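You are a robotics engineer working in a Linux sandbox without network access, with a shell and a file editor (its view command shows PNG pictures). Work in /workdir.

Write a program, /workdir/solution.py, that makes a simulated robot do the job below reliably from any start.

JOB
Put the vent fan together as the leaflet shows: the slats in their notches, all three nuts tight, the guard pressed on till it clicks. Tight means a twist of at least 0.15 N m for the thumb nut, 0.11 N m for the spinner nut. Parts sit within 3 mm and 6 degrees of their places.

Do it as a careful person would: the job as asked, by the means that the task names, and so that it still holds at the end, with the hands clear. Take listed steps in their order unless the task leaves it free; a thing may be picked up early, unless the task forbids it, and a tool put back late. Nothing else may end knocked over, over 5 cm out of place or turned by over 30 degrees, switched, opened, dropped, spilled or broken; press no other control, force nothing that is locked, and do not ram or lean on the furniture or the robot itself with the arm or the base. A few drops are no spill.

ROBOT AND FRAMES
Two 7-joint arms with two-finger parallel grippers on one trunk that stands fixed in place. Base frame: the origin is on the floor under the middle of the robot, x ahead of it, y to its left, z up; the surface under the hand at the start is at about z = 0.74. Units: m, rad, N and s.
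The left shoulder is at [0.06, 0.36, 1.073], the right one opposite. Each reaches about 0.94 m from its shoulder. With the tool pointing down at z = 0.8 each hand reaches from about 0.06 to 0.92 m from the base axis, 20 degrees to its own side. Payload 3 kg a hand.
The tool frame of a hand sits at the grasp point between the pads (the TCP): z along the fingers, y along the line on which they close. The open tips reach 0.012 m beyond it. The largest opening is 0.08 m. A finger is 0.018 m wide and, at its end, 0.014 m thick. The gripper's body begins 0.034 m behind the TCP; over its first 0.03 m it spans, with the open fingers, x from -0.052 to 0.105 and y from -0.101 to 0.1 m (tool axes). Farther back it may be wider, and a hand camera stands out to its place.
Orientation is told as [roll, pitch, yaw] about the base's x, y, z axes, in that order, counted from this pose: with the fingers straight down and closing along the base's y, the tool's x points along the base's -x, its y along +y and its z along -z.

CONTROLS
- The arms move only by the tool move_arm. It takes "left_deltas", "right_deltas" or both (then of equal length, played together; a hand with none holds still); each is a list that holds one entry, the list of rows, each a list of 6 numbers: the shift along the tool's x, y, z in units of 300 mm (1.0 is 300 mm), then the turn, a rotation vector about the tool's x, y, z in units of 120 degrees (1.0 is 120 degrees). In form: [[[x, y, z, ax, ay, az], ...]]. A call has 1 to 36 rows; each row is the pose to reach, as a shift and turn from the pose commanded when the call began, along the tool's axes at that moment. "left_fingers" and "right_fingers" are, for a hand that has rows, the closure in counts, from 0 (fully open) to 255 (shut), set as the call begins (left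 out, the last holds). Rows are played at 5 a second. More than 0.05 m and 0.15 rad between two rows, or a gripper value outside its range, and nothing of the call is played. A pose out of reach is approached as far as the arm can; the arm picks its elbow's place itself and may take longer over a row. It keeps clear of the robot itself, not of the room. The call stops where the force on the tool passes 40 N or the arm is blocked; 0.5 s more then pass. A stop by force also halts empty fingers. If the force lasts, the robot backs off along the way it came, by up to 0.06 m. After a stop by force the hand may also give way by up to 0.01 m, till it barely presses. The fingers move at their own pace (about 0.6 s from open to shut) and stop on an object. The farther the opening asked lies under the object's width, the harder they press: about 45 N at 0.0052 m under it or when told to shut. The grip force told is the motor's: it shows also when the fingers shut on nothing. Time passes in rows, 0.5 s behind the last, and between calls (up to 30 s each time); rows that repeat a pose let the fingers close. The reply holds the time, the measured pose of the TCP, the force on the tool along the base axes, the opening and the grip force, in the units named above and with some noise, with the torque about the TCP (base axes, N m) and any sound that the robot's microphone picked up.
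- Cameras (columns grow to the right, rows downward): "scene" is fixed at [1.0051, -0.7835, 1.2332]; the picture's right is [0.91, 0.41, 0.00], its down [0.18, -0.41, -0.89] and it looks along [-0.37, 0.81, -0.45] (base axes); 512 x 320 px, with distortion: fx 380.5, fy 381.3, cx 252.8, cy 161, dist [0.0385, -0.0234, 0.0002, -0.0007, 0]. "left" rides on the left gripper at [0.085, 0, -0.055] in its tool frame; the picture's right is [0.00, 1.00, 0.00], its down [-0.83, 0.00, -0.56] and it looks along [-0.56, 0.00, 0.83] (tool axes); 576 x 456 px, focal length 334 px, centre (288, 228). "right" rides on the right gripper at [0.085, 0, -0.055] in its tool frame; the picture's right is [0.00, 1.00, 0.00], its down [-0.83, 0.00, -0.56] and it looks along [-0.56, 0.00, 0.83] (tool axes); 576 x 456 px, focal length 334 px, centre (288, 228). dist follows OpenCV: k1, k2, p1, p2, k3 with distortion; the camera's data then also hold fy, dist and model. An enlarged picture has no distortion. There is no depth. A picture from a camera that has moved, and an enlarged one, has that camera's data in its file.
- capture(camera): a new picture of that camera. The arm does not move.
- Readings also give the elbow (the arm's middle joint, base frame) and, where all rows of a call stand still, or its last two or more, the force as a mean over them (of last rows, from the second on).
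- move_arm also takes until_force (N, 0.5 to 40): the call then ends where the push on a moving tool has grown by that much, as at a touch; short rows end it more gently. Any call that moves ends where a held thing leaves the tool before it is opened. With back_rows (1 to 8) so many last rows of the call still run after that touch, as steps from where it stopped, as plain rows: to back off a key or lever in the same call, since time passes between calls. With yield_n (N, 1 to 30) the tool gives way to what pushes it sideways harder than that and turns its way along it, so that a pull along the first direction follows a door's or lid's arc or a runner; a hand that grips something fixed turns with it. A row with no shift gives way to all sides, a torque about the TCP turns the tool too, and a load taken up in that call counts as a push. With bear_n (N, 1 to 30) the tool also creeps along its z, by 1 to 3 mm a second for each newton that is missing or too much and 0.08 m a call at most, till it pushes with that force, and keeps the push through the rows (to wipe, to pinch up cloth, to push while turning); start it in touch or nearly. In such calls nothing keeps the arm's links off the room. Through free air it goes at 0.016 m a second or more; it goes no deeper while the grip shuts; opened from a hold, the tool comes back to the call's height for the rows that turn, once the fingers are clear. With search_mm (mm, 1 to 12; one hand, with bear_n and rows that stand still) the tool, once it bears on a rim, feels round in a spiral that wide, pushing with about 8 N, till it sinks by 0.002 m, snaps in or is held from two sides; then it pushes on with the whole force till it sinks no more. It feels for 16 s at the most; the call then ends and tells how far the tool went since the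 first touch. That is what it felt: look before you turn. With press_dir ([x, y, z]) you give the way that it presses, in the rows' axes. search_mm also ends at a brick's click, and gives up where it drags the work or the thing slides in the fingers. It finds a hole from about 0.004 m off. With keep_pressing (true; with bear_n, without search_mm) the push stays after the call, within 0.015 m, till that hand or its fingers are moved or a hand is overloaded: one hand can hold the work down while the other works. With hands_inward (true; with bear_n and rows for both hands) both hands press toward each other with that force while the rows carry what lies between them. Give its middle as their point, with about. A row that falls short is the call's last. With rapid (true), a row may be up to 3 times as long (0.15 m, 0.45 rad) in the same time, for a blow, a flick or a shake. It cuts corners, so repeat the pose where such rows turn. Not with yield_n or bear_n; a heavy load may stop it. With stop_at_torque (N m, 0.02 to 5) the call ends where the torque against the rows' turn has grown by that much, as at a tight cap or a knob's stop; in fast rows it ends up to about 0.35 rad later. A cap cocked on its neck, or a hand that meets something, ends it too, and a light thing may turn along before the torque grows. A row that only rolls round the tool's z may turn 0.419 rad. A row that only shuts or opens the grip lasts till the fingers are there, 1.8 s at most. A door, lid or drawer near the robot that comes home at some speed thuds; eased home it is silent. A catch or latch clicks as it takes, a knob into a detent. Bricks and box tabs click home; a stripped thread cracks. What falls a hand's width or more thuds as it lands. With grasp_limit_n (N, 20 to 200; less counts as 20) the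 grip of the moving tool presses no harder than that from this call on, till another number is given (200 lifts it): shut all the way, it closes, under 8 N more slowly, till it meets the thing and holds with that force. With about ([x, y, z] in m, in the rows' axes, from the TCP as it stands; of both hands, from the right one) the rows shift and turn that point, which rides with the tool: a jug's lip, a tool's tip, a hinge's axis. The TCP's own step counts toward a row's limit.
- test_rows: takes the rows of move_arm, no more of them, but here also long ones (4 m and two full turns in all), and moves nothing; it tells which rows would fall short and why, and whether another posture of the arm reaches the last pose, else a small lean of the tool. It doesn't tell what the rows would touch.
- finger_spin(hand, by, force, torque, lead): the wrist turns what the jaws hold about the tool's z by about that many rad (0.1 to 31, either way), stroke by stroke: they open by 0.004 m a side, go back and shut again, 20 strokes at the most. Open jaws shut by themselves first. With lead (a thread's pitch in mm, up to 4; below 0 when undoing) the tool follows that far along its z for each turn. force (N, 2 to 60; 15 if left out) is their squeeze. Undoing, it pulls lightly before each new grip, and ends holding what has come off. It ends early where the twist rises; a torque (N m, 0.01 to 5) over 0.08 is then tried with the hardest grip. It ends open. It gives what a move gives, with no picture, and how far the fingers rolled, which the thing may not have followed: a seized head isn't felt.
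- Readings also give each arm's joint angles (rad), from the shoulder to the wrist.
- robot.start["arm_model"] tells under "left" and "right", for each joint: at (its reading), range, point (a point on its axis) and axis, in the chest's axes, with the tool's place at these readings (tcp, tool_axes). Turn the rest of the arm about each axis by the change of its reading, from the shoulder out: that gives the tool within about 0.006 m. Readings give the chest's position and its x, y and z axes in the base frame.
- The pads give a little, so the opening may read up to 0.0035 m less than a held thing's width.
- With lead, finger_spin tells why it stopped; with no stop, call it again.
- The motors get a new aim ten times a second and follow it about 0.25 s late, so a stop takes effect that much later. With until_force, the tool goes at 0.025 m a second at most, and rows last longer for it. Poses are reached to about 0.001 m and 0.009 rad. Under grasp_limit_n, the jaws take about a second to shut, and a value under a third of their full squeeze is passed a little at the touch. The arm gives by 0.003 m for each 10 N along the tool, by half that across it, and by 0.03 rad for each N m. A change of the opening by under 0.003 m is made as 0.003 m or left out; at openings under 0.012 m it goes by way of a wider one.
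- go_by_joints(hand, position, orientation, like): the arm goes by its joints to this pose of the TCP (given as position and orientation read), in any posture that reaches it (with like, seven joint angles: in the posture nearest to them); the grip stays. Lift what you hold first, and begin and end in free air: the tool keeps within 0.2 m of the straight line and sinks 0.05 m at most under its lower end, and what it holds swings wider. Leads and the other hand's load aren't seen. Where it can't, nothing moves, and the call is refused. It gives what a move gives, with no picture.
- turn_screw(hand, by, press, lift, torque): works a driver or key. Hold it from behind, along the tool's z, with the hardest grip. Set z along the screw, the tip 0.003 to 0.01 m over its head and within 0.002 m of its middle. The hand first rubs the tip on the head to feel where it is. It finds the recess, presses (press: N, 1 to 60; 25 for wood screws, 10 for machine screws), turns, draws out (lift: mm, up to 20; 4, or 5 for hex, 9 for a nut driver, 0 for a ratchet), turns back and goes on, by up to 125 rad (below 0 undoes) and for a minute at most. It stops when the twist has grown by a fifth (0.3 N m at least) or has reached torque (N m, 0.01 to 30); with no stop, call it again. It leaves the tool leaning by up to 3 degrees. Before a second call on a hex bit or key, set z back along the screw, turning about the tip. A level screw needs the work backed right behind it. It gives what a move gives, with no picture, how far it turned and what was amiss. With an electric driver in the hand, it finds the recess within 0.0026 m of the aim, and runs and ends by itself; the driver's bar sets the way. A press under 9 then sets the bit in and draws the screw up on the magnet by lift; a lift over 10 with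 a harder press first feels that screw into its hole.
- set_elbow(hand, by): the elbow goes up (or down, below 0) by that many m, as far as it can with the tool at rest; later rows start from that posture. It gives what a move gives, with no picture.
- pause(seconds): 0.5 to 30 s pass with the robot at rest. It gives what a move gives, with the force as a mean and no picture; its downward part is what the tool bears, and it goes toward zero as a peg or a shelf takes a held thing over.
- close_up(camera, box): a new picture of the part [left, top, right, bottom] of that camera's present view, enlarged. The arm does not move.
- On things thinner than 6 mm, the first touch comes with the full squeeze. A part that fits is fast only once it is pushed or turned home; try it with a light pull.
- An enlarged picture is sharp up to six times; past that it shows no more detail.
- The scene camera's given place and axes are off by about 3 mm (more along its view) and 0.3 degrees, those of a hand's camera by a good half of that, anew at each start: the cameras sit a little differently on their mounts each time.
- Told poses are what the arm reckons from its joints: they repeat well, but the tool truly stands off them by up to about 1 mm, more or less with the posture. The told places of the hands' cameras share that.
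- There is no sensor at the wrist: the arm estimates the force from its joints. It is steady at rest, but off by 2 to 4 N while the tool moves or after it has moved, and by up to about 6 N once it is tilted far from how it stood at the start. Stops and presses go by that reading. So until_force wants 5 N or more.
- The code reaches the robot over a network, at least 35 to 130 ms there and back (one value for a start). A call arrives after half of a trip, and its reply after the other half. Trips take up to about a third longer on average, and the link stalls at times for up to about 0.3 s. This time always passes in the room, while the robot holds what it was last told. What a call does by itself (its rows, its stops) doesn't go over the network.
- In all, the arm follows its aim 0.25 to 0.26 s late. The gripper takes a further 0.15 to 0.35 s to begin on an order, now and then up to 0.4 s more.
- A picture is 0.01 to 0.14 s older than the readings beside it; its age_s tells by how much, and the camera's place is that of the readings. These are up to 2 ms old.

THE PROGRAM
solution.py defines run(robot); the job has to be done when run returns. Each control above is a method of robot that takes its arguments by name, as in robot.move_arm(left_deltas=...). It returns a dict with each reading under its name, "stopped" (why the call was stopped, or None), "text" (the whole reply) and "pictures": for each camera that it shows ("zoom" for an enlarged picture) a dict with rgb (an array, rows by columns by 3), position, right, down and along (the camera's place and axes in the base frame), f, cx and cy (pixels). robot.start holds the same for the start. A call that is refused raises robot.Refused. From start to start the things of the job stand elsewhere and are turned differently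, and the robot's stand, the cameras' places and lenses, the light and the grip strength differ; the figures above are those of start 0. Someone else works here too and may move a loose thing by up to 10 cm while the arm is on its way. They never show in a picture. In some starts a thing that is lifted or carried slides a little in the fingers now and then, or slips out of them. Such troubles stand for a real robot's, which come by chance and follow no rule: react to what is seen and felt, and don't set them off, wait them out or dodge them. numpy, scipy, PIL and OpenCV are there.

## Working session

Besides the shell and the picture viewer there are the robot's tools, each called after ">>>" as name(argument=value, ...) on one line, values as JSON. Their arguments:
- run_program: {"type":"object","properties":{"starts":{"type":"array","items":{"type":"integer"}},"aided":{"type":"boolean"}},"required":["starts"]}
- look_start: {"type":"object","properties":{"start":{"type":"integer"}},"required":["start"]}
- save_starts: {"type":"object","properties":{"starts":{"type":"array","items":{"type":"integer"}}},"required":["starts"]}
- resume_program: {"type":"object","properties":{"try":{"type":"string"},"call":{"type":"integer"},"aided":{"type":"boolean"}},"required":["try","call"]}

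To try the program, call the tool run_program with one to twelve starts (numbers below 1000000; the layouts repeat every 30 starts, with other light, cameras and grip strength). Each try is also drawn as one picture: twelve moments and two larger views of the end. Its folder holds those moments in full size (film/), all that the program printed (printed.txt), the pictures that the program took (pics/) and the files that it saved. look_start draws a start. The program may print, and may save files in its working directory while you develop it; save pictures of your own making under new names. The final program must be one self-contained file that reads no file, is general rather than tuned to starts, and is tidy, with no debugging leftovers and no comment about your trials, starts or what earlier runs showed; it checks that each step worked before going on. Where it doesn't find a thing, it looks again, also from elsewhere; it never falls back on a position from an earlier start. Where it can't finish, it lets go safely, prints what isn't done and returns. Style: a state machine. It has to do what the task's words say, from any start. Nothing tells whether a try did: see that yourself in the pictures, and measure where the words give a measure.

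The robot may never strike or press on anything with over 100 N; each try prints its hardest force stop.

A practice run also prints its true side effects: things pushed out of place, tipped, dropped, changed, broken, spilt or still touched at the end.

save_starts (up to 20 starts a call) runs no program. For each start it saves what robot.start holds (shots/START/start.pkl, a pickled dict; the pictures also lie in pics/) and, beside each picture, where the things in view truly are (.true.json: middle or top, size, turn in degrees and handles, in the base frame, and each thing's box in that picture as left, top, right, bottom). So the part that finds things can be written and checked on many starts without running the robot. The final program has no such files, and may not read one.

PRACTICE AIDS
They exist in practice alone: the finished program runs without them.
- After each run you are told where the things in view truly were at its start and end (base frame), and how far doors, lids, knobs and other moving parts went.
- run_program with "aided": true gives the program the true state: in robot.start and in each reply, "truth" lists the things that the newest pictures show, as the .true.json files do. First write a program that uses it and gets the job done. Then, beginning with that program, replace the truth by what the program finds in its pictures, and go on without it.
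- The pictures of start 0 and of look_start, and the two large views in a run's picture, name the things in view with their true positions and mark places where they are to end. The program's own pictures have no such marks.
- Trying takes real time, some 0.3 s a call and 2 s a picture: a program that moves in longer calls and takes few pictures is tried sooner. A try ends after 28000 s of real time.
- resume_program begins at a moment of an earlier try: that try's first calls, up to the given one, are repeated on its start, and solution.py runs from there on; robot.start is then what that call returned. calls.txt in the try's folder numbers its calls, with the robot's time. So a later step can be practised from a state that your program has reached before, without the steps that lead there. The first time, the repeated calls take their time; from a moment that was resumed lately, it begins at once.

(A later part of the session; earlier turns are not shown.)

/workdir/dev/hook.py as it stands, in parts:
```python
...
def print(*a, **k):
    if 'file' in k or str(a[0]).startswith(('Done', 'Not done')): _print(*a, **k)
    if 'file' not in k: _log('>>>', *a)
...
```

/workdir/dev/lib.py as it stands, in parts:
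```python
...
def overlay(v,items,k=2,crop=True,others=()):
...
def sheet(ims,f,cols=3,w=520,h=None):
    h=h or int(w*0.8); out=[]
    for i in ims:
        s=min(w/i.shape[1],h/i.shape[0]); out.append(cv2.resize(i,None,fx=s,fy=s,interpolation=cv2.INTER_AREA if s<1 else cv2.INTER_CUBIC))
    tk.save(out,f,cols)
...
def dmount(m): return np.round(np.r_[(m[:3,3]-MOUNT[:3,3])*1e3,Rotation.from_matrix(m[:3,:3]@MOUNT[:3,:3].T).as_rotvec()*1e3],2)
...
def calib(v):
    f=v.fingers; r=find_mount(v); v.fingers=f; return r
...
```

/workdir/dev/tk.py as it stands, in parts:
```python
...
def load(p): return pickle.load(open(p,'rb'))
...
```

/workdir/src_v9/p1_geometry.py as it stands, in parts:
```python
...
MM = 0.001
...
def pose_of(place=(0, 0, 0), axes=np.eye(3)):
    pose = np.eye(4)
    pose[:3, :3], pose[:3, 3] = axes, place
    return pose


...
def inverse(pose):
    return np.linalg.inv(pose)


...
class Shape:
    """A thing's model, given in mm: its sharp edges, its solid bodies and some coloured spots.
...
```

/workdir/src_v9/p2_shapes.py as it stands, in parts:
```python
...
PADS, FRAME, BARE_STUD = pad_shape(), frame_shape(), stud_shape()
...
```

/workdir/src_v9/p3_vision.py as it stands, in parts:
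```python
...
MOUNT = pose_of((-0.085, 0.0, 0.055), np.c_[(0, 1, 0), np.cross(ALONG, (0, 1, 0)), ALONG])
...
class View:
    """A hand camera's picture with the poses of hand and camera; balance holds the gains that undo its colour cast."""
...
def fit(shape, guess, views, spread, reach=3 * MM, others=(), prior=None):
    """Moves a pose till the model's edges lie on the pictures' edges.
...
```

>>> run_program(starts=[22,23,24,25,26,27,28,29,200,201])

```text
start 22: the program ran to its end; ended at 46 s after 72 calls; force stops 0; side effects: none; picture: runs/049_start22/film.png
truly, at the start (base frame, m): louvre frame middle [0.592, -0.068, 0.755], turned 99.0 degrees; louvre slat middle [0.671, 0.112, 0.749], turned 180.0 degrees; louvre slat middle [0.672, 0.167, 0.749], turned 180.0 degrees; louvre slat middle [0.672, 0.222, 0.749], turned 180.0 degrees; louvre slat middle [0.673, 0.277, 0.749], turned 180.0 degrees; motor housing middle [0.531, -0.37, 0.78], turned 91.0 degrees; fan wheel middle [0.525, 0.264, 0.755], turned 90.0 degrees; thumb nut middle [0.665, -0.443, 0.752], turned 91.0 degrees; thumb nut middle [0.664, -0.373, 0.752], turned 91.0 degrees; spinner nut middle [0.663, -0.298, 0.753], turned 91.0 degrees; finger guard middle [0.524, 0.136, 0.765], turned 90.0 degrees; fan leaflet middle [0.317, -0.011, 0.873], turned 93.0 degrees; slat tray middle [0.604, 0.195, 0.747], turned 90.0 degrees; fan housing tray middle [0.579, -0.369, 0.747], turned 91.0 degrees
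truly, at the end (base frame, m): louvre frame middle [0.592, -0.068, 0.755], turned 99.0 degrees; louvre slat middle [0.671, 0.112, 0.749], turned 180.0 degrees; louvre slat middle [0.672, 0.167, 0.749], turned 180.0 degrees; louvre slat middle [0.672, 0.222, 0.749], turned 180.0 degrees; louvre slat middle [0.673, 0.277, 0.749], turned 180.0 degrees; motor housing middle [0.531, -0.37, 0.78], turned 91.0 degrees; fan wheel middle [0.525, 0.264, 0.755], turned 90.0 degrees; thumb nut middle [0.665, -0.443, 0.752], turned 91.0 degrees; thumb nut middle [0.664, -0.373, 0.752], turned 91.0 degrees; spinner nut middle [0.663, -0.298, 0.753], turned 91.0 degrees; finger guard middle [0.524, 0.136, 0.765], turned 90.0 degrees; slat tray middle [0.604, 0.195, 0.747], turned 90.0 degrees; fan housing tray middle [0.579, -0.369, 0.747], turned 91.0 degrees; fan leaflet middle [0.317, -0.011, 0.873], turned 93.0 degrees
survey: the right fingers aren't seen clearly
survey: the right fingers aren't seen clearly
survey: the right fingers aren't seen clearly
survey: the right fingers aren't seen clearly
survey: the right fingers aren't seen clearly
survey: the right fingers aren't seen clearly
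survey: the right fingers aren't seen clearly
survey: the right fingers aren't seen clearly
survey: the right fingers aren't seen clearly
Not done: survey, slats, housing, thumb_nut, wheel, spinner, guard, finish

start 23: the program ran to its end; ended at 116 s after 83 calls; force stops 0; side effects: none; picture: runs/049_start23/film.png
truly, at the start (base frame, m): louvre frame middle [0.76, -0.08, 0.755], turned 90.0 degrees; louvre slat middle [0.813, 0.088, 0.749], turned 176.0 degrees; louvre slat middle [0.817, 0.143, 0.749], turned 176.0 degrees; louvre slat middle [0.821, 0.198, 0.749], turned 176.0 degrees; louvre slat middle [0.825, 0.252, 0.749], turned 176.0 degrees; motor housing middle [0.683, -0.351, 0.78], turned 87.0 degrees; fan wheel middle [0.676, 0.249, 0.755], turned 86.0 degrees; thumb nut middle [0.812, -0.432, 0.752], turned 87.0 degrees; thumb nut middle [0.815, -0.362, 0.752], turned 87.0 degrees; spinner nut middle [0.819, -0.287, 0.753], turned 87.0 degrees; finger guard middle [0.667, 0.121, 0.765], turned 86.0 degrees; fan leaflet middle [0.47, -0.08, 0.873], turned 90.0 degrees; fan housing tray middle [0.731, -0.353, 0.747], turned 87.0 degrees; slat tray middle [0.751, 0.175, 0.747], turned 86.0 degrees
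truly, at the end (base frame, m): louvre frame middle [0.705, -0.09, 0.755], turned 54.0 degrees; louvre slat middle [0.813, 0.088, 0.749], turned 176.0 degrees; louvre slat middle [0.817, 0.143, 0.749], turned 176.0 degrees; louvre slat middle [0.821, 0.198, 0.749], turned 176.0 degrees; louvre slat middle [0.825, 0.252, 0.749], turned 176.0 degrees; motor housing middle [0.683, -0.351, 0.78], turned 87.0 degrees; fan wheel middle [0.676, 0.249, 0.755], turned 86.0 degrees; thumb nut middle [0.812, -0.432, 0.752], turned 87.0 degrees; thumb nut middle [0.815, -0.362, 0.752], turned 87.0 degrees; spinner nut middle [0.819, -0.287, 0.753], turned 87.0 degrees; finger guard middle [0.667, 0.121, 0.765], turned 86.0 degrees; fan leaflet middle [0.47, -0.08, 0.873], turned 90.0 degrees; fan housing tray middle [0.731, -0.353, 0.747], turned 87.0 degrees; slat tray middle [0.751, 0.175, 0.747], turned 86.0 degrees
slats: the work isn't where it was
slats: the work isn't where it was
slats: the work isn't where it was
slats: the work isn't where it was
slats: the work isn't where it was
slats: the work isn't where it was
slats: the work isn't where it was
slats: the work isn't where it was
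slats: the work isn't where it was
Not done: slats, housing, thumb_nut, wheel, spinner, guard, finish

start 24: the program ran to its end; ended at 1081 s after 732 calls; force stops 0; side effects: none; picture: runs/049_start24/film.png
truly, at the start (base frame, m): louvre frame middle [0.548, -0.135, 0.755], turned 15.0 degrees; louvre slat middle [0.658, 0.052, 0.749], turned 180.0 degrees; louvre slat middle [0.658, 0.107, 0.749], turned 180.0 degrees; louvre slat middle [0.658, 0.162, 0.749], turned 180.0 degrees; louvre slat middle [0.658, 0.217, 0.749], turned 180.0 degrees; motor housing middle [0.542, -0.395, 0.78], turned 90.0 degrees; fan wheel middle [0.51, 0.203, 0.755], turned 90.0 degrees; thumb nut middle [0.675, -0.47, 0.752], turned 90.0 degrees; thumb nut middle [0.675, -0.4, 0.752], turned 90.0 degrees; spinner nut middle [0.675, -0.325, 0.753], turned 90.0 degrees; finger guard middle [0.51, 0.075, 0.765], turned 90.0 degrees; fan leaflet middle [0.313, -0.135, 0.873], turned 90.0 degrees; fan housing tray middle [0.59, -0.395, 0.747], turned 90.0 degrees; slat tray middle [0.59, 0.135, 0.747], turned 90.0 degrees
truly, at the end (base frame, m): louvre frame middle [0.55, -0.134, 0.755], turned -156.0 degrees; louvre slat middle [0.532, -0.096, 0.751], turned -156.0 degrees; louvre slat middle [0.544, -0.121, 0.751], turned -156.0 degrees; louvre slat middle [0.555, -0.147, 0.751], turned -156.0 degrees; louvre slat middle [0.567, -0.173, 0.751], turned -156.0 degrees; motor housing middle [0.55, -0.133, 0.792], turned -156.0 degrees; fan wheel middle [0.55, -0.133, 0.807], turned 70.0 degrees; thumb nut middle [0.516, -0.221, 0.768], turned 72.0 degrees; thumb nut middle [0.583, -0.046, 0.768], turned -93.0 degrees; spinner nut middle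 [0.55, -0.133, 0.827], turned 150.0 degrees; finger guard middle [0.55, -0.133, 0.835], turned 90.0 degrees; fan housing tray middle [0.59, -0.395, 0.747], turned 90.0 degrees; fan leaflet middle [0.313, -0.135, 0.873], turned 90.0 degrees; slat tray middle [0.59, 0.135, 0.747], turned 90.0 degrees
Done.

start 25: the program ran to its end; ended at 1042 s after 701 calls; force stops 0; side effects: none; picture: runs/049_start25/film.png
truly, at the start (base frame, m): louvre frame middle [0.678, -0.101, 0.755], turned 91.0 degrees; louvre slat middle [0.784, 0.07, 0.749], turned -175.0 degrees; louvre slat middle [0.779, 0.124, 0.749], turned -175.0 degrees; louvre slat middle [0.775, 0.179, 0.749], turned -175.0 degrees; louvre slat middle [0.77, 0.234, 0.749], turned -175.0 degrees; motor housing middle [0.642, -0.395, 0.78], turned 90.0 degrees; fan wheel middle [0.623, 0.206, 0.755], turned 95.0 degrees; thumb nut middle [0.775, -0.47, 0.752], turned 90.0 degrees; thumb nut middle [0.775, -0.4, 0.752], turned 90.0 degrees; spinner nut middle [0.775, -0.325, 0.753], turned 90.0 degrees; finger guard middle [0.635, 0.079, 0.765], turned 95.0 degrees; fan leaflet middle [0.412, -0.128, 0.873], turned 91.0 degrees; slat tray middle [0.709, 0.146, 0.747], turned 95.0 degrees; fan housing tray middle [0.69, -0.395, 0.747], turned 90.0 degrees
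truly, at the end (base frame, m): louvre frame middle [0.646, -0.133, 0.755], turned -148.0 degrees; louvre slat middle [0.623, -0.099, 0.751], turned -148.0 degrees; louvre slat middle [0.639, -0.122, 0.751], turned -148.0 degrees; louvre slat middle [0.668, -0.169, 0.751], turned -148.0 degrees; motor housing middle [0.647, -0.132, 0.792], turned -148.0 degrees; fan wheel middle [0.647, -0.133, 0.807], turned 86.0 degrees; thumb nut middle [0.625, -0.224, 0.768], turned 80.0 degrees; thumb nut middle [0.666, -0.042, 0.768], turned -93.0 degrees; spinner nut middle [0.647, -0.132, 0.827], turned 170.0 degrees; finger guard middle [0.647, -0.132, 0.835], turned 96.0 degrees; fan housing tray middle [0.69, -0.395, 0.747], turned 90.0 degrees; fan leaflet middle [0.412, -0.128, 0.873], turned 91.0 degrees; slat tray middle [0.709, 0.146, 0.747], turned 95.0 degrees
Done.

start 26: the program ran to its end; ended at 1025 s after 709 calls; force stops 0; side effects: none; picture: runs/049_start26/film.png
truly, at the start (base frame, m): louvre frame middle [0.694, -0.069, 0.755], turned 93.0 degrees; louvre slat middle [0.76, 0.101, 0.749], turned 175.0 degrees; louvre slat middle [0.765, 0.156, 0.749], turned 175.0 degrees; louvre slat middle [0.769, 0.211, 0.749], turned 175.0 degrees; louvre slat middle [0.773, 0.265, 0.749], turned 175.0 degrees; motor housing middle [0.626, -0.361, 0.78], turned 90.0 degrees; fan wheel middle [0.625, 0.263, 0.755], turned 85.0 degrees; thumb nut middle [0.759, -0.436, 0.752], turned 90.0 degrees; thumb nut middle [0.759, -0.366, 0.752], turned 90.0 degrees; spinner nut middle [0.759, -0.291, 0.753], turned 90.0 degrees; finger guard middle [0.614, 0.136, 0.765], turned 85.0 degrees; fan leaflet middle [0.42, -0.08, 0.873],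 turned 90.0 degrees; slat tray middle [0.699, 0.189, 0.747], turned 85.0 degrees; fan housing tray middle [0.674, -0.361, 0.747], turned 90.0 degrees
truly, at the end (base frame, m): louvre frame middle [0.656, -0.09, 0.755], turned -147.0 degrees; louvre slat middle [0.633, -0.055, 0.751], turned -147.0 degrees; louvre slat middle [0.649, -0.079, 0.751], turned -146.0 degrees; louvre slat middle [0.665, -0.102, 0.751], turned -147.0 degrees; louvre slat middle [0.68, -0.125, 0.751], turned -146.0 degrees; motor housing middle [0.657, -0.089, 0.792], turned -146.0 degrees; fan wheel middle [0.656, -0.089, 0.807], turned 74.0 degrees; thumb nut middle [0.638, -0.181, 0.768], turned 85.0 degrees; thumb nut middle [0.675, 0.002, 0.768], turned -99.0 degrees; spinner nut middle [0.657, -0.089, 0.827], turned 157.0 degrees; finger guard middle [0.657, -0.089, 0.835], turned 85.0 degrees; fan housing tray middle [0.674, -0.361, 0.747], turned 90.0 degrees; slat tray middle [0.699, 0.189, 0.747], turned 85.0 degrees; fan leaflet middle [0.42, -0.08, 0.873], turned 90.0 degrees
Done.

start 27: the program ran to its end; ended at 1056 s after 702 calls; force stops 0; side effects: none; picture: runs/049_start27/film.png
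truly, at the start (base frame, m): louvre frame middle [0.587, 0.051, 0.755], turned 86.0 degrees; louvre slat middle [0.658, 0.202, 0.749], turned 180.0 degrees; louvre slat middle [0.658, 0.257, 0.749], turned 180.0 degrees; louvre slat middle [0.658, 0.312, 0.749], turned 180.0 degrees; louvre slat middle [0.658, 0.367, 0.749], turned 180.0 degrees; motor housing middle [0.53, -0.25, 0.78], turned 90.0 degrees; fan wheel middle [0.51, 0.353, 0.755], turned 90.0 degrees; thumb nut middle [0.662, -0.325, 0.752], turned 90.0 degrees; thumb nut middle [0.663, -0.255, 0.752], turned 90.0 degrees; spinner nut middle [0.663, -0.18, 0.753], turned 90.0 degrees; finger guard middle [0.51, 0.225, 0.765], turned 90.0 degrees; slat tray middle [0.59, 0.285, 0.747], turned 90.0 degrees; fan housing tray middle [0.578, -0.25, 0.747], turned 90.0 degrees; fan leaflet middle [0.314, -0.039, 0.873], turned 89.0 degrees
truly, at the end (base frame, m): louvre frame middle [0.552, 0.011, 0.755], turned -157.0 degrees; louvre slat middle [0.534, 0.049, 0.751], turned -157.0 degrees; louvre slat middle [0.546, 0.023, 0.751], turned -157.0 degrees; louvre slat middle [0.568, -0.029, 0.751], turned -157.0 degrees; louvre slat middle [0.557, -0.003, 0.751], turned -157.0 degrees; motor housing middle [0.552, 0.011, 0.792], turned -157.0 degrees; fan wheel middle [0.552, 0.011, 0.807], turned 71.0 degrees; thumb nut middle [0.517, -0.076, 0.768], turned 69.0 degrees; thumb nut middle [0.586, 0.098, 0.768], turned -108.0 degrees; spinner nut middle [0.552, 0.011, 0.827], turned 150.0 degrees; finger guard middle [0.552, 0.011, 0.835], turned 90.0 degrees; slat tray middle [0.59, 0.285, 0.747], turned 90.0 degrees; fan housing tray middle [0.578, -0.25, 0.747], turned 90.0 degrees; fan leaflet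 middle [0.314, -0.039, 0.873], turned 89.0 degrees
slats: the slat has moved
Done.

start 28: the program ran to its end; ended at 1055 s after 706 calls; force stops 0; side effects: none; picture: runs/049_start28/film.png
truly, at the start (base frame, m): louvre frame middle [0.587, 0.069, 0.755], turned 66.0 degrees; louvre slat middle [0.718, 0.272, 0.749], turned -177.0 degrees; louvre slat middle [0.715, 0.327, 0.749], turned -177.0 degrees; louvre slat middle [0.712, 0.382, 0.749], turned -177.0 degrees; louvre slat middle [0.709, 0.437, 0.749], turned -177.0 degrees; motor housing middle [0.592, -0.195, 0.78], turned 90.0 degrees; fan wheel middle [0.562, 0.415, 0.755], turned 93.0 degrees; thumb nut middle [0.725, -0.27, 0.752], turned 90.0 degrees; thumb nut middle [0.725, -0.2, 0.752], turned 90.0 degrees; spinner nut middle [0.725, -0.125, 0.753], turned 90.0 degrees; finger guard middle [0.569, 0.287, 0.765], turned 93.0 degrees; slat tray middle [0.646, 0.351, 0.747], turned 93.0 degrees; fan housing tray middle [0.64, -0.195, 0.747], turned 90.0 degrees; fan leaflet middle [0.37, 0.07, 0.873], turned 90.0 degrees
truly, at the end (base frame, m): louvre frame middle [0.605, 0.073, 0.755], turned -170.0 degrees; louvre slat middle [0.597, 0.114, 0.751], turned -170.0 degrees; louvre slat middle [0.602, 0.086, 0.751], turned -170.0 degrees; louvre slat middle [0.608, 0.059, 0.751], turned -169.0 degrees; motor housing middle [0.606, 0.073, 0.792], turned -170.0 degrees; fan wheel middle [0.606, 0.073, 0.807], turned 59.0 degrees; thumb nut middle [0.552, -0.003, 0.768], turned 59.0 degrees; thumb nut middle [0.658, 0.15, 0.768], turned -121.0 degrees; spinner nut middle [0.606, 0.073, 0.827], turned 68.0 degrees; finger guard middle [0.606, 0.073, 0.835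], turned 93.0 degrees; slat tray middle [0.646, 0.351, 0.747], turned 93.0 degrees; fan housing tray middle [0.64, -0.195, 0.747], turned 90.0 degrees; fan leaflet middle [0.37, 0.07, 0.873], turned 90.0 degrees
spinner: the spinner nut has moved
Done.

start 29: the program ran to its end; ended at 1045 s after 706 calls; force stops 0; side effects: none; picture: runs/049_start29/film.png
truly, at the start (base frame, m): louvre frame middle [0.549, -0.061, 0.755], turned -9.0 degrees; louvre slat middle [0.658, 0.152, 0.749], turned 180.0 degrees; louvre slat middle [0.658, 0.207, 0.749], turned 180.0 degrees; louvre slat middle [0.658, 0.262, 0.749], turned 180.0 degrees; louvre slat middle [0.658, 0.317, 0.749], turned 180.0 degrees; motor housing middle [0.529, -0.32, 0.78], turned 92.0 degrees; fan wheel middle [0.51, 0.303, 0.755], turned 90.0 degrees; thumb nut middle [0.664, -0.391, 0.752], turned 92.0 degrees; thumb nut middle [0.662, -0.321, 0.752], turned 92.0 degrees; spinner nut middle [0.66, -0.246, 0.753], turned 92.0 degrees; finger guard middle [0.51, 0.175, 0.765], turned 90.0 degrees; slat tray middle [0.59, 0.235, 0.747], turned 90.0 degrees; fan leaflet middle [0.309, -0.065, 0.873], turned 91.0 degrees; fan housing tray middle [0.577, -0.318, 0.747], turned 92.0 degrees
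truly, at the end (base frame, m): louvre frame middle [0.545, -0.049, 0.755], turned -161.0 degrees; louvre slat middle [0.531, -0.01, 0.751], turned -161.0 degrees; louvre slat middle [0.54, -0.037, 0.751], turned -161.0 degrees; louvre slat middle [0.549, -0.063, 0.751], turned -161.0 degrees; louvre slat middle [0.558, -0.09, 0.751], turned -161.0 degrees; motor housing middle [0.545, -0.049, 0.792], turned -161.0 degrees; fan wheel middle [0.545, -0.049, 0.807], turned 65.0 degrees; thumb nut middle [0.504, -0.133, 0.768], turned 73.0 degrees; thumb nut middle [0.586, 0.035, 0.768], turned -97.0 degrees; spinner nut middle [0.545, -0.049, 0.827], turned 147.0 degrees; finger guard middle [0.545, -0.049, 0.835], turned 90.0 degrees; fan housing tray middle [0.577, -0.318, 0.747], turned 92.0 degrees; slat tray middle [0.59, 0.235, 0.747], turned 90.0 degrees; fan leaflet middle [0.309, -0.065, 0.873], turned 91.0 degrees
Done.

start 200: the program ran to its end; ended at 1176 s after 772 calls; force stops 0; side effects: none; picture: runs/049_start200/film.png
truly, at the start (base frame, m): louvre frame middle [0.637, -0.078, 0.755], turned 87.0 degrees; louvre slat middle [0.777, 0.109, 0.749], turned -178.0 degrees; louvre slat middle [0.775, 0.164, 0.749], turned -178.0 degrees; louvre slat middle [0.772, 0.219, 0.749], turned -178.0 degrees; louvre slat middle [0.77, 0.274, 0.749], turned -178.0 degrees; motor housing middle [0.634, -0.351, 0.78], turned 90.0 degrees; fan wheel middle [0.623, 0.253, 0.755], turned 92.0 degrees; thumb nut middle [0.768, -0.425, 0.752], turned 90.0 degrees; thumb nut middle [0.767, -0.355, 0.752], turned 90.0 degrees; spinner nut middle [0.767, -0.28, 0.753], turned 90.0 degrees; finger guard middle [0.628, 0.125, 0.765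], turned 92.0 degrees; fan leaflet middle [0.414, -0.061, 0.873], turned 92.0 degrees; fan housing tray middle [0.682, -0.351, 0.747], turned 90.0 degrees; slat tray middle [0.706, 0.189, 0.747], turned 92.0 degrees
truly, at the end (base frame, m): louvre frame middle [0.653, -0.091, 0.755], turned -143.0 degrees; louvre slat middle [0.628, -0.058, 0.751], turned -143.0 degrees; louvre slat middle [0.644, -0.081, 0.751], turned -143.0 degrees; louvre slat middle [0.679, -0.125, 0.751], turned -143.0 degrees; motor housing middle [0.654, -0.09, 0.792], turned 37.0 degrees; fan wheel middle [0.654, -0.09, 0.807], turned 86.0 degrees; thumb nut middle [0.641, -0.184, 0.768], turned 87.0 degrees; thumb nut middle [0.666, 0.001, 0.768], turned -96.0 degrees; spinner nut middle [0.654, -0.09, 0.827], turned 163.0 degrees; finger guard middle [0.654, -0.09, 0.835], turned 92.0 degrees; fan housing tray middle [0.682, -0.351, 0.747], turned 90.0 degrees; slat tray middle [0.706, 0.189, 0.747], turned 92.0 degrees; fan leaflet middle [0.414, -0.061, 0.873], turned 92.0 degrees
slats: the slat has moved
housing: the right arm was stopped: stopped in row 5 (right hand): the held thing left the tool; the commanded pose is now the measured one
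recover: the right arm was stopped: stopped in row 4 (right hand): the held thing left the tool; the commanded pose is now the measured one
Done.

start 201: the program ran to its end; ended at 1047 s after 721 calls; force stops 0; side effects: none; picture: runs/049_start201/film.png
truly, at the start (base frame, m): louvre frame middle [0.57, -0.063, 0.755], turned 99.0 degrees; louvre slat middle [0.672, 0.113, 0.749], turned -176.0 degrees; louvre slat middle [0.668, 0.168, 0.749], turned -176.0 degrees; louvre slat middle [0.664, 0.223, 0.749], turned -176.0 degrees; louvre slat middle [0.661, 0.277, 0.749], turned -176.0 degrees; motor housing middle [0.542, -0.345, 0.78], turned 90.0 degrees; fan wheel middle [0.514, 0.253, 0.755], turned 94.0 degrees; thumb nut middle [0.675, -0.42, 0.752], turned 90.0 degrees; thumb nut middle [0.675, -0.35, 0.752], turned 90.0 degrees; spinner nut middle [0.675, -0.275, 0.753], turned 90.0 degrees; finger guard middle [0.523, 0.125, 0.765], turned 94.0 degrees; fan housing tray middle [0.59, -0.345, 0.747], turned 90.0 degrees; slat tray middle [0.598, 0.191, 0.747], turned 94.0 degrees; fan leaflet middle [0.321, -0.039, 0.873], turned 89.0 degrees
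truly, at the end (base frame, m): louvre frame middle [0.555, -0.086, 0.755], turned -151.0 degrees; louvre slat middle [0.535, -0.051, 0.751], turned -151.0 degrees; louvre slat middle [0.548, -0.075, 0.751], turned -151.0 degrees; louvre slat middle [0.562, -0.099, 0.751], turned -151.0 degrees; louvre slat middle [0.576, -0.124, 0.751], turned -151.0 degrees; motor housing middle [0.556, -0.085, 0.792], turned -151.0 degrees; fan wheel middle [0.556, -0.085, 0.807], turned 80.0 degrees; thumb nut middle [0.53, -0.176, 0.768], turned 79.0 degrees; thumb nut middle [0.581, 0.003, 0.768], turned -101.0 degrees; spinner nut middle [0.556, -0.085, 0.827], turned 156.0 degrees; finger guard middle [0.556, -0.085, 0.835], turned 94.0 degrees; fan housing tray middle [0.59, -0.345, 0.747], turned 90.0 degrees; slat tray middle [0.598, 0.191, 0.747], turned 94.0 degrees
Done.
```

```bash
cd /workdir; ls runs/049_start22 runs/049_start22/pics | head -80; sed -n 1,60p runs/049_start23/calls.txt | cut -c1-200; sed -n 80,120p dev/lib.py; cat dev/hook.py
```

```text
runs/049_start22:
calls.txt
film
film.png
pics
printed.txt
solution.py

runs/049_start22/pics:
000_left.json
000_left.png
000_right.json
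000_right.png
000_scene.json
000_scene.png
005_left.json
005_left.png
006_left.json
006_left.png
008_left.json
008_left.png
009_right.json
009_right.png
014_left.json
014_left.png
015_left.json
015_left.png
016_left.json
016_left.png
017_right.json
017_right.png
023_left.json
023_left.png
025_left.json
025_left.png
026_left.json
026_left.png
027_right.json
027_right.png
032_left.json
032_left.png
033_left.json
033_left.png
035_left.json
035_left.png
036_right.json
036_right.png
041_left.json
041_left.png
042_left.json
042_left.png
043_left.json
043_left.png
045_right.json
045_right.png
051_left.json
051_left.png
052_left.json
052_left.png
053_left.json
053_left.png
054_right.json
054_right.png
059_left.json
059_left.png
060_left.json
060_left.png
062_left.json
062_left.png
063_right.json
063_right.png
068_left.json
068_left.png
069_left.json
069_left.png
070_left.json
070_left.png
072_right.json
072_right.png
077_left.json
1 1.0 s move_arm
2 2.1 s move_arm
3 3.3 s move_arm
4 5.2 s move_arm
5 5.3 s capture
6 5.6 s capture
7 5.8 s capture
8 6.0 s capture
9 6.3 s capture
10 6.5 s capture
11 10.6 s move_arm
12 14.0 s move_arm
13 14.1 s capture
14 16.6 s move_arm
15 16.7 s capture
16 17.8 s move_arm
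17 21.8 s move_arm
18 23.1 s move_arm
19 26.1 s move_arm
20 27.3 s move_arm
21 29.9 s move_arm
22 30.1 s capture
23 32.5 s move_arm
24 32.6 s capture
25 33.7 s move_arm
26 37.7 s move_arm
27 39.0 s move_arm
28 40.8 s move_arm
29 42.0 s move_arm
30 44.7 s move_arm
31 44.9 s capture
32 47.6 s move_arm
33 47.7 s capture
34 48.8 s move_arm
35 52.9 s move_arm
36 54.1 s move_arm
37 55.7 s move_arm
38 57.0 s move_arm
39 59.6 s move_arm
40 59.8 s capture
41 62.4 s move_arm
42 62.6 s capture
43 64.3 s move_arm
44 66.1 s move_arm
45 66.2 s capture
46 68.9 s move_arm
47 69.1 s capture
48 70.8 s move_arm
49 72.7 s move_arm
50 72.8 s capture
51 75.4 s move_arm
52 75.6 s capture
53 77.4 s move_arm
54 79.2 s move_arm
55 79.5 s capture
56 82.1 s move_arm
57 82.2 s capture
58 83.9 s move_arm
59 85.8 s move_arm
60 85.9 s capture
    for f in sorted(glob.glob(d+'/pics/*.json')):
        if f.endswith('true.json'): continue
        j=json.load(open(f))
        if np.allclose(j['position'],meta['position'],atol=1e-6) and abs(j['f']-meta['f'])<1e-6 and j.get('age_s')==meta.get('age_s',j.get('age_s')):
            v=View({**meta,'rgb':np.array(Image.open(f[:-4]+'png').convert('RGB'))},place,op,mount,bal); v.index=i; v.bal=bal; return v


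# ---- development wrapper
import pickle as _pk, time as _tm, traceback as _tb
_T0 = _tm.time(); _LOG = open('log.txt', 'w'); _VIEWS = []; _SEEN = {}
def _log(*a): print(*a, file=_LOG, flush=True)
def _sh(T): return ' '.join(f'{x:.1f}' for x in np.r_[T[:3, 3] * 1000, Rotation.from_matrix(T[:3, :3]).as_euler('xyz', degrees=True)])
def _nm(shape): return next((k for k, v in globals().items() if v is shape), '?')
class _Logged:
    def __init__(s, r): s.r = r; s.start = r.start; s.Refused = r.Refused; s.n = 0; s.pics = 0; s.truth(r.start)
    def truth(s, r):
        for t in r.get('truth') or []:
            key = (tuple(t['centre']), t['yaw'], t['tilt'], tuple(t['foot_top_z']))
            if key not in _SEEN.setdefault(t['name'], set()):
                _SEEN[t['name']].add(key); _log('      TRUTH', t['name'], t['centre'], t['yaw'], t['tilt'], t['foot_top_z'])
    def __getattr__(s, name):
        def call(**k):
            r = getattr(s.r, name)(**k); s.n += 1
            if name in ('capture', 'close_up'): s.pics += 1; _log(f'#{s.n} PIC {s.pics}', k); s.truth(r); return r
            if name == 'test_rows': return r
            h = k.get('hand') or ('left' if 'left_deltas' in k else 'right')
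            extra = [l[:200] for l in r['text'].split('\n') if not l.startswith(('left_', 'right_', 'chest', 'time_s', 'left joints', 'right joints', 'stops so far', 'truth'))]
            o = {a: b for a, b in k.items() if not a.endswith('deltas') and a != 'hand'}
            rows = len((k.get(h + '_deltas') or [[]])[0])
            _log(f"#{s.n} {name[:6]} {h[0].upper()} t={r['time_s']} n={rows} {o or ''} p={np.round(np.array(r[h+'_position'])*1000,1).tolist()} o={np.degrees(r[h+'_orientation']).round(1).tolist()} F={r[h+'_ft_force']} Tz={r[h+'_ft_torque'][2]} j={r[h+'_joint angles'][:3]} w={_tm.time()-_T0:.0f} op={r[h+'_opening']*1000:.1f} g={r[h+'_gripper_force']} {extra or ''}")
            s.truth(r)
            return r
        return call
_depth = [0]
_fit, _find, _vinit = fit, find, View.__init__
def fit(shape, guess, views, spread, *a, **k):
    T, q = _fit(shape, guess, views, spread, *a, **k)
    if not _depth[0]: _log(f'   fit {_nm(shape)} v={[v.index for v in views]} {_sh(T)} q={q:.2f} moved={np.round((T[:3,3]-guess[:3,3])*1e3,1)}')
    return T, q
def find(shape, view, *a, **k):
    _depth[0] += 1; r = _find(shape, view, *a, **k); _depth[0] -= 1
    _log(f'   find {_nm(shape)} v={view.index}', *[f'[{_sh(T)} q={q:.2f}]' for T, q in r])
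    return r
_askew = find_askew
def find_askew(shape, views, *a, **k):
    _depth[0] += 1; r = _askew(shape, views, *a, **k); _depth[0] -= 1
    _log(f'   askew {_nm(shape)} v={[v.index for v in views]}', *[f'[{_sh(T)} q={q:.2f}]' for T, q in r])
    return r
_stroke = Job.stroke
def _st(self, screwing, angle, back, press=0.0):
    t = _stroke(self, screwing, angle, back, press); _log(f'   twist {angle/DEG:.0f} {t:.2f}'); return t
Job.stroke = _st
def _init(self, picture, place, opening, mount, balance):
    _vinit(self, picture, place, opening, mount, balance); self.index = len(_VIEWS) + 1
    _VIEWS.append(({k: v for k, v in picture.items() if k != 'rgb'}, place, opening, mount, balance)); _pk.dump(_VIEWS, open('views.pkl', 'wb'))
View.__init__ = _init
_print = print
def print(*a, **k):
    if 'file' in k or str(a[0]).startswith(('Done', 'Not done')): _print(*a, **k)
    if 'file' not in k: _log('>>>', *a)
_run = run
def run(robot):
    try: _run(_Logged(robot))
    except Exception: _log(_tb.format_exc()); raise
if 'Job' in globals():
    def _wrap(name):
        f = getattr(Job, name)
        def g(self, *a, **k):
            _log('==', name); return f(self, *a, **k)
        setattr(Job, name, g)
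    for _n, _f in list(vars(Job).items()):
        if callable(_f) and _f.__code__.co_argcount == 1 and _n not in ('on_spot', 'facing'): _wrap(_n)
```

View /workdir/runs/049_start22/pics/009_right.png

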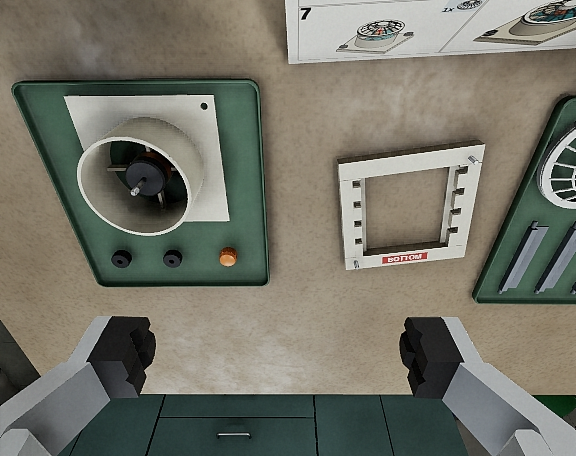

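```bash
cd /workdir && ls runs/049_start23/pics | grep png | tr '\n' ' '; cat runs/049_start22/pics/009_right.json; cat runs/049_start22/pics/000_right.json
```

```text
000_left.png 000_right.png 000_scene.png 006_left.png 007_left.png 008_left.png 009_right.png 010_right.png 011_right.png 015_left.png 018_left.png 027_left.png 030_left.png 039_left.png 041_left.png 050_left.png 052_left.png 056_left.png 058_left.png 062_left.png 064_left.png 068_left.png 070_left.png 074_left.png 076_left.png 080_left.png 082_left.png 086_left.png 088_left.png 092_left.png 094_left.png 098_left.png 100_left.png {"position": [0.3742, -0.2199, 1.1048], "right": [0.0005, 1.0, -0.0001], "down": [0.8277, -0.0003, 0.5612], "along": [0.5612, -0.0003, -0.8277], "f": 333.6, "cx": 288.0, "cy": 228.0, "age_s": 0.097}{"position": [0.4567, -0.1493, 1.0557], "right": [0.0003, 1.0, -0.0], "down": [0.8279, -0.0002, 0.5608], "along": [0.5608, -0.0001, -0.8279], "f": 333.6, "cx": 288.0, "cy": 228.0, "age_s": 0.093}
```

```bash
cd /workdir && cat >> dev/lib.py <<'EOF'
def picview(path,mount=None,op=0.08,bal=np.ones(3)):
    """a view from a saved picture and its json"""
    j=json.load(open(path[:-4]+'.json')); told=np.c_[j['right'],j['down'],j['along']]
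    place=np.array(j['position'])-told@MOUNT[:3,:3].T@MOUNT[:3,3]
    return View({**j,'rgb':np.array(Image.open(path).convert('RGB'))},place,op,MOUNT if mount is None else mount,bal)
EOF
cat > dev/m22.py <<'EOF'
exec(open('/workdir/dev/lib.py').read())
ims=[]
for f in sorted(glob.glob('/workdir/runs/049_start22/pics/*right.png'))[:4]:
    v=picview(f); v.fingers=Shape(1)
    shifts = [MOUNT[:3, :3] @ (0, down, along) for down in (-2, 0, 2) for along in (-7, -3.5, 0, 3.5, 7)]
    fits = [fit(PADS, v.hand @ pose_of(shift * MM), [v], [3 * MM] * 3 + [0.0025] * 3, prior=v.hand) for shift in shifts]
    print(f)
    for T,q in sorted(fits,key=lambda p:-p[1])[:5]: print(round(q,2), dmount(inverse(T)@v.camera))
    T,q=max(fits,key=lambda p:p[1])
    im=overlay(v,[(PADS,T)],k=6)
    w=im.shape[1]; ims+= [im[:,:520],im[:,-520:]]
sheet(ims[:4],'/workdir/pics/m22.png',cols=2,w=700,h=500)
EOF
python dev/m22.py
```

```text
/workdir/runs/049_start22/pics/000_right.png
0.84 [-2.9   2.58  4.53 -0.93  0.94  0.58]
0.77 [-0.68 -0.77  2.84 -1.5   0.04  0.62]
0.73 [-4.18  1.87  5.56  0.48 -0.36 -0.08]
0.64 [ 1.94  0.89  0.56 -0.23  0.29  0.31]
0.6 [ 1.88  0.88  1.07 -2.9  -0.15  1.9 ]
/workdir/runs/049_start22/pics/009_right.png
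0.74 [-0.89 -0.88  2.97 -1.58 -0.12  0.62]
0.69 [ 1.88  0.87  1.09 -3.07 -0.23  2.1 ]
0.6 [-3.87  2.02  5.11 -1.72  0.49  1.12]
0.6 [ 1.89  0.88  1.08 -3.   -0.03  1.98]
0.59 [ 1.91  0.87  1.02 -2.89  0.29  1.95]
/workdir/runs/049_start22/pics/017_right.png
0.79 [-1.01 -0.98  3.06 -1.39 -0.02  0.56]
0.67 [-5.23  1.28  2.67 -1.31 -0.12  0.64]
0.65 [-4.16  1.84  5.33 -1.52  0.68  0.98]
0.64 [-0.9  -0.91  5.49  0.27  0.02 -0.  ]
0.63 [ 1.85  0.87  1.16 -2.25 -0.87  1.72]
/workdir/runs/049_start22/pics/027_right.png
0.77 [-0.78 -0.82  2.91 -1.67 -0.02  0.69]
0.73 [-3.7   2.12  5.   -1.65  0.57  1.06]
0.67 [ 1.88  0.86  1.12 -2.87 -0.4   2.04]
0.61 [ 1.89  0.88  1.07 -2.93 -0.05  1.92]
0.58 [ 1.91  0.87  1.06 -2.99  0.19  1.98]
```

View /workdir/pics/m22.png

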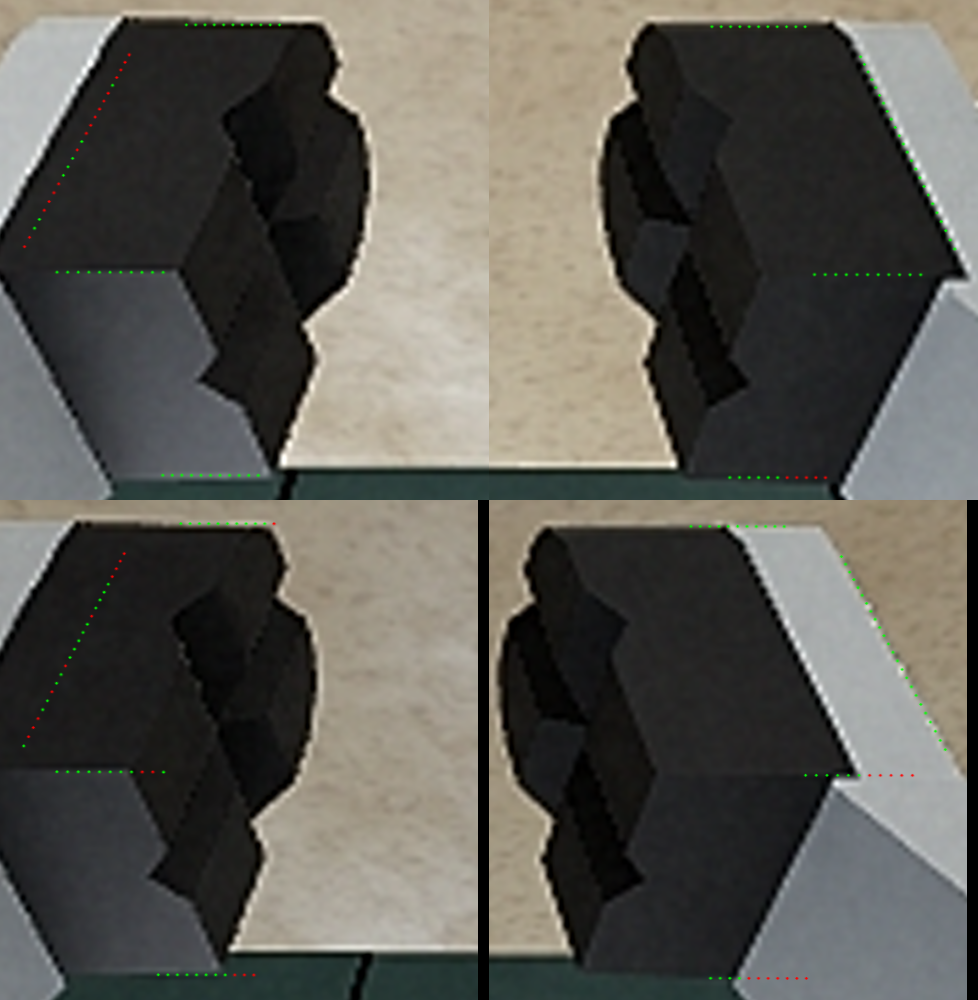

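```bash
cd /workdir && cat > dev/m23.py <<'EOF'
exec(open('/workdir/dev/lib.py').read())
d='/workdir/runs/049_start23/pics/'
m,q=calib(picview(d+'006_left.png')); print(dmount(m),q)
ims=[picview(d+f'{n}_left.png').rgb for n in ('015','018','027','030','039','041','050','052','056')]
sheet(ims,'/workdir/pics/m23.png',cols=3,w=576,h=456)
EOF
python dev/m23.py; for n in 015 018 027 030 039 041 050 052 056; do cat runs/049_start23/pics/${n}_left.json | cut -c1-130; echo; done
```

```text
[ 0.36  1.89 -0.21  0.6   0.77 -0.26] 0.9999999999999998
{"position": [0.6258, -0.0791, 1.0347], "right": [-0.0, 1.0, 0.0015], "down": [0.8264, -0.0008, 0.5632], "along": [0.5632, 0.0012,

{"position": [0.6653, -0.0122, 0.8756], "right": [0.0007, 1.0, 0.0028], "down": [0.828, -0.0022, 0.5607], "along": [0.5607, 0.002,

{"position": [0.5702, -0.0894, 1.0349], "right": [0.002, 1.0, -0.001], "down": [0.8268, -0.0011, 0.5626], "along": [0.5626, -0.002

{"position": [0.6432, 0.0095, 0.8765], "right": [0.3812, 0.9245, 0.0], "down": [0.7626, -0.3143, 0.5654], "along": [0.5227, -0.215

{"position": [0.5705, -0.0902, 1.0345], "right": [0.0021, 1.0, 0.003], "down": [0.8265, -0.0034, 0.563], "along": [0.563, 0.0013, 

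{"position": [0.6638, 0.0175, 0.8754], "right": [0.5532, 0.8331, 0.0001], "down": [0.6878, -0.4567, 0.5641], "along": [0.47, -0.31

{"position": [0.5702, -0.0907, 1.0344], "right": [-0.0018, 1.0, 0.0003], "down": [0.825, 0.0013, 0.5652], "along": [0.5652, 0.0012

{"position": [0.5882, -0.0883, 0.8754], "right": [0.5948, 0.8038, 0.0012], "down": [0.6641, -0.4923, 0.5626], "along": [0.4529, -0

{"position": [0.57, -0.0909, 1.0342], "right": [0.0024, 1.0, 0.0007], "down": [0.8243, -0.0023, 0.5662], "along": [0.5662, -0.0008
```

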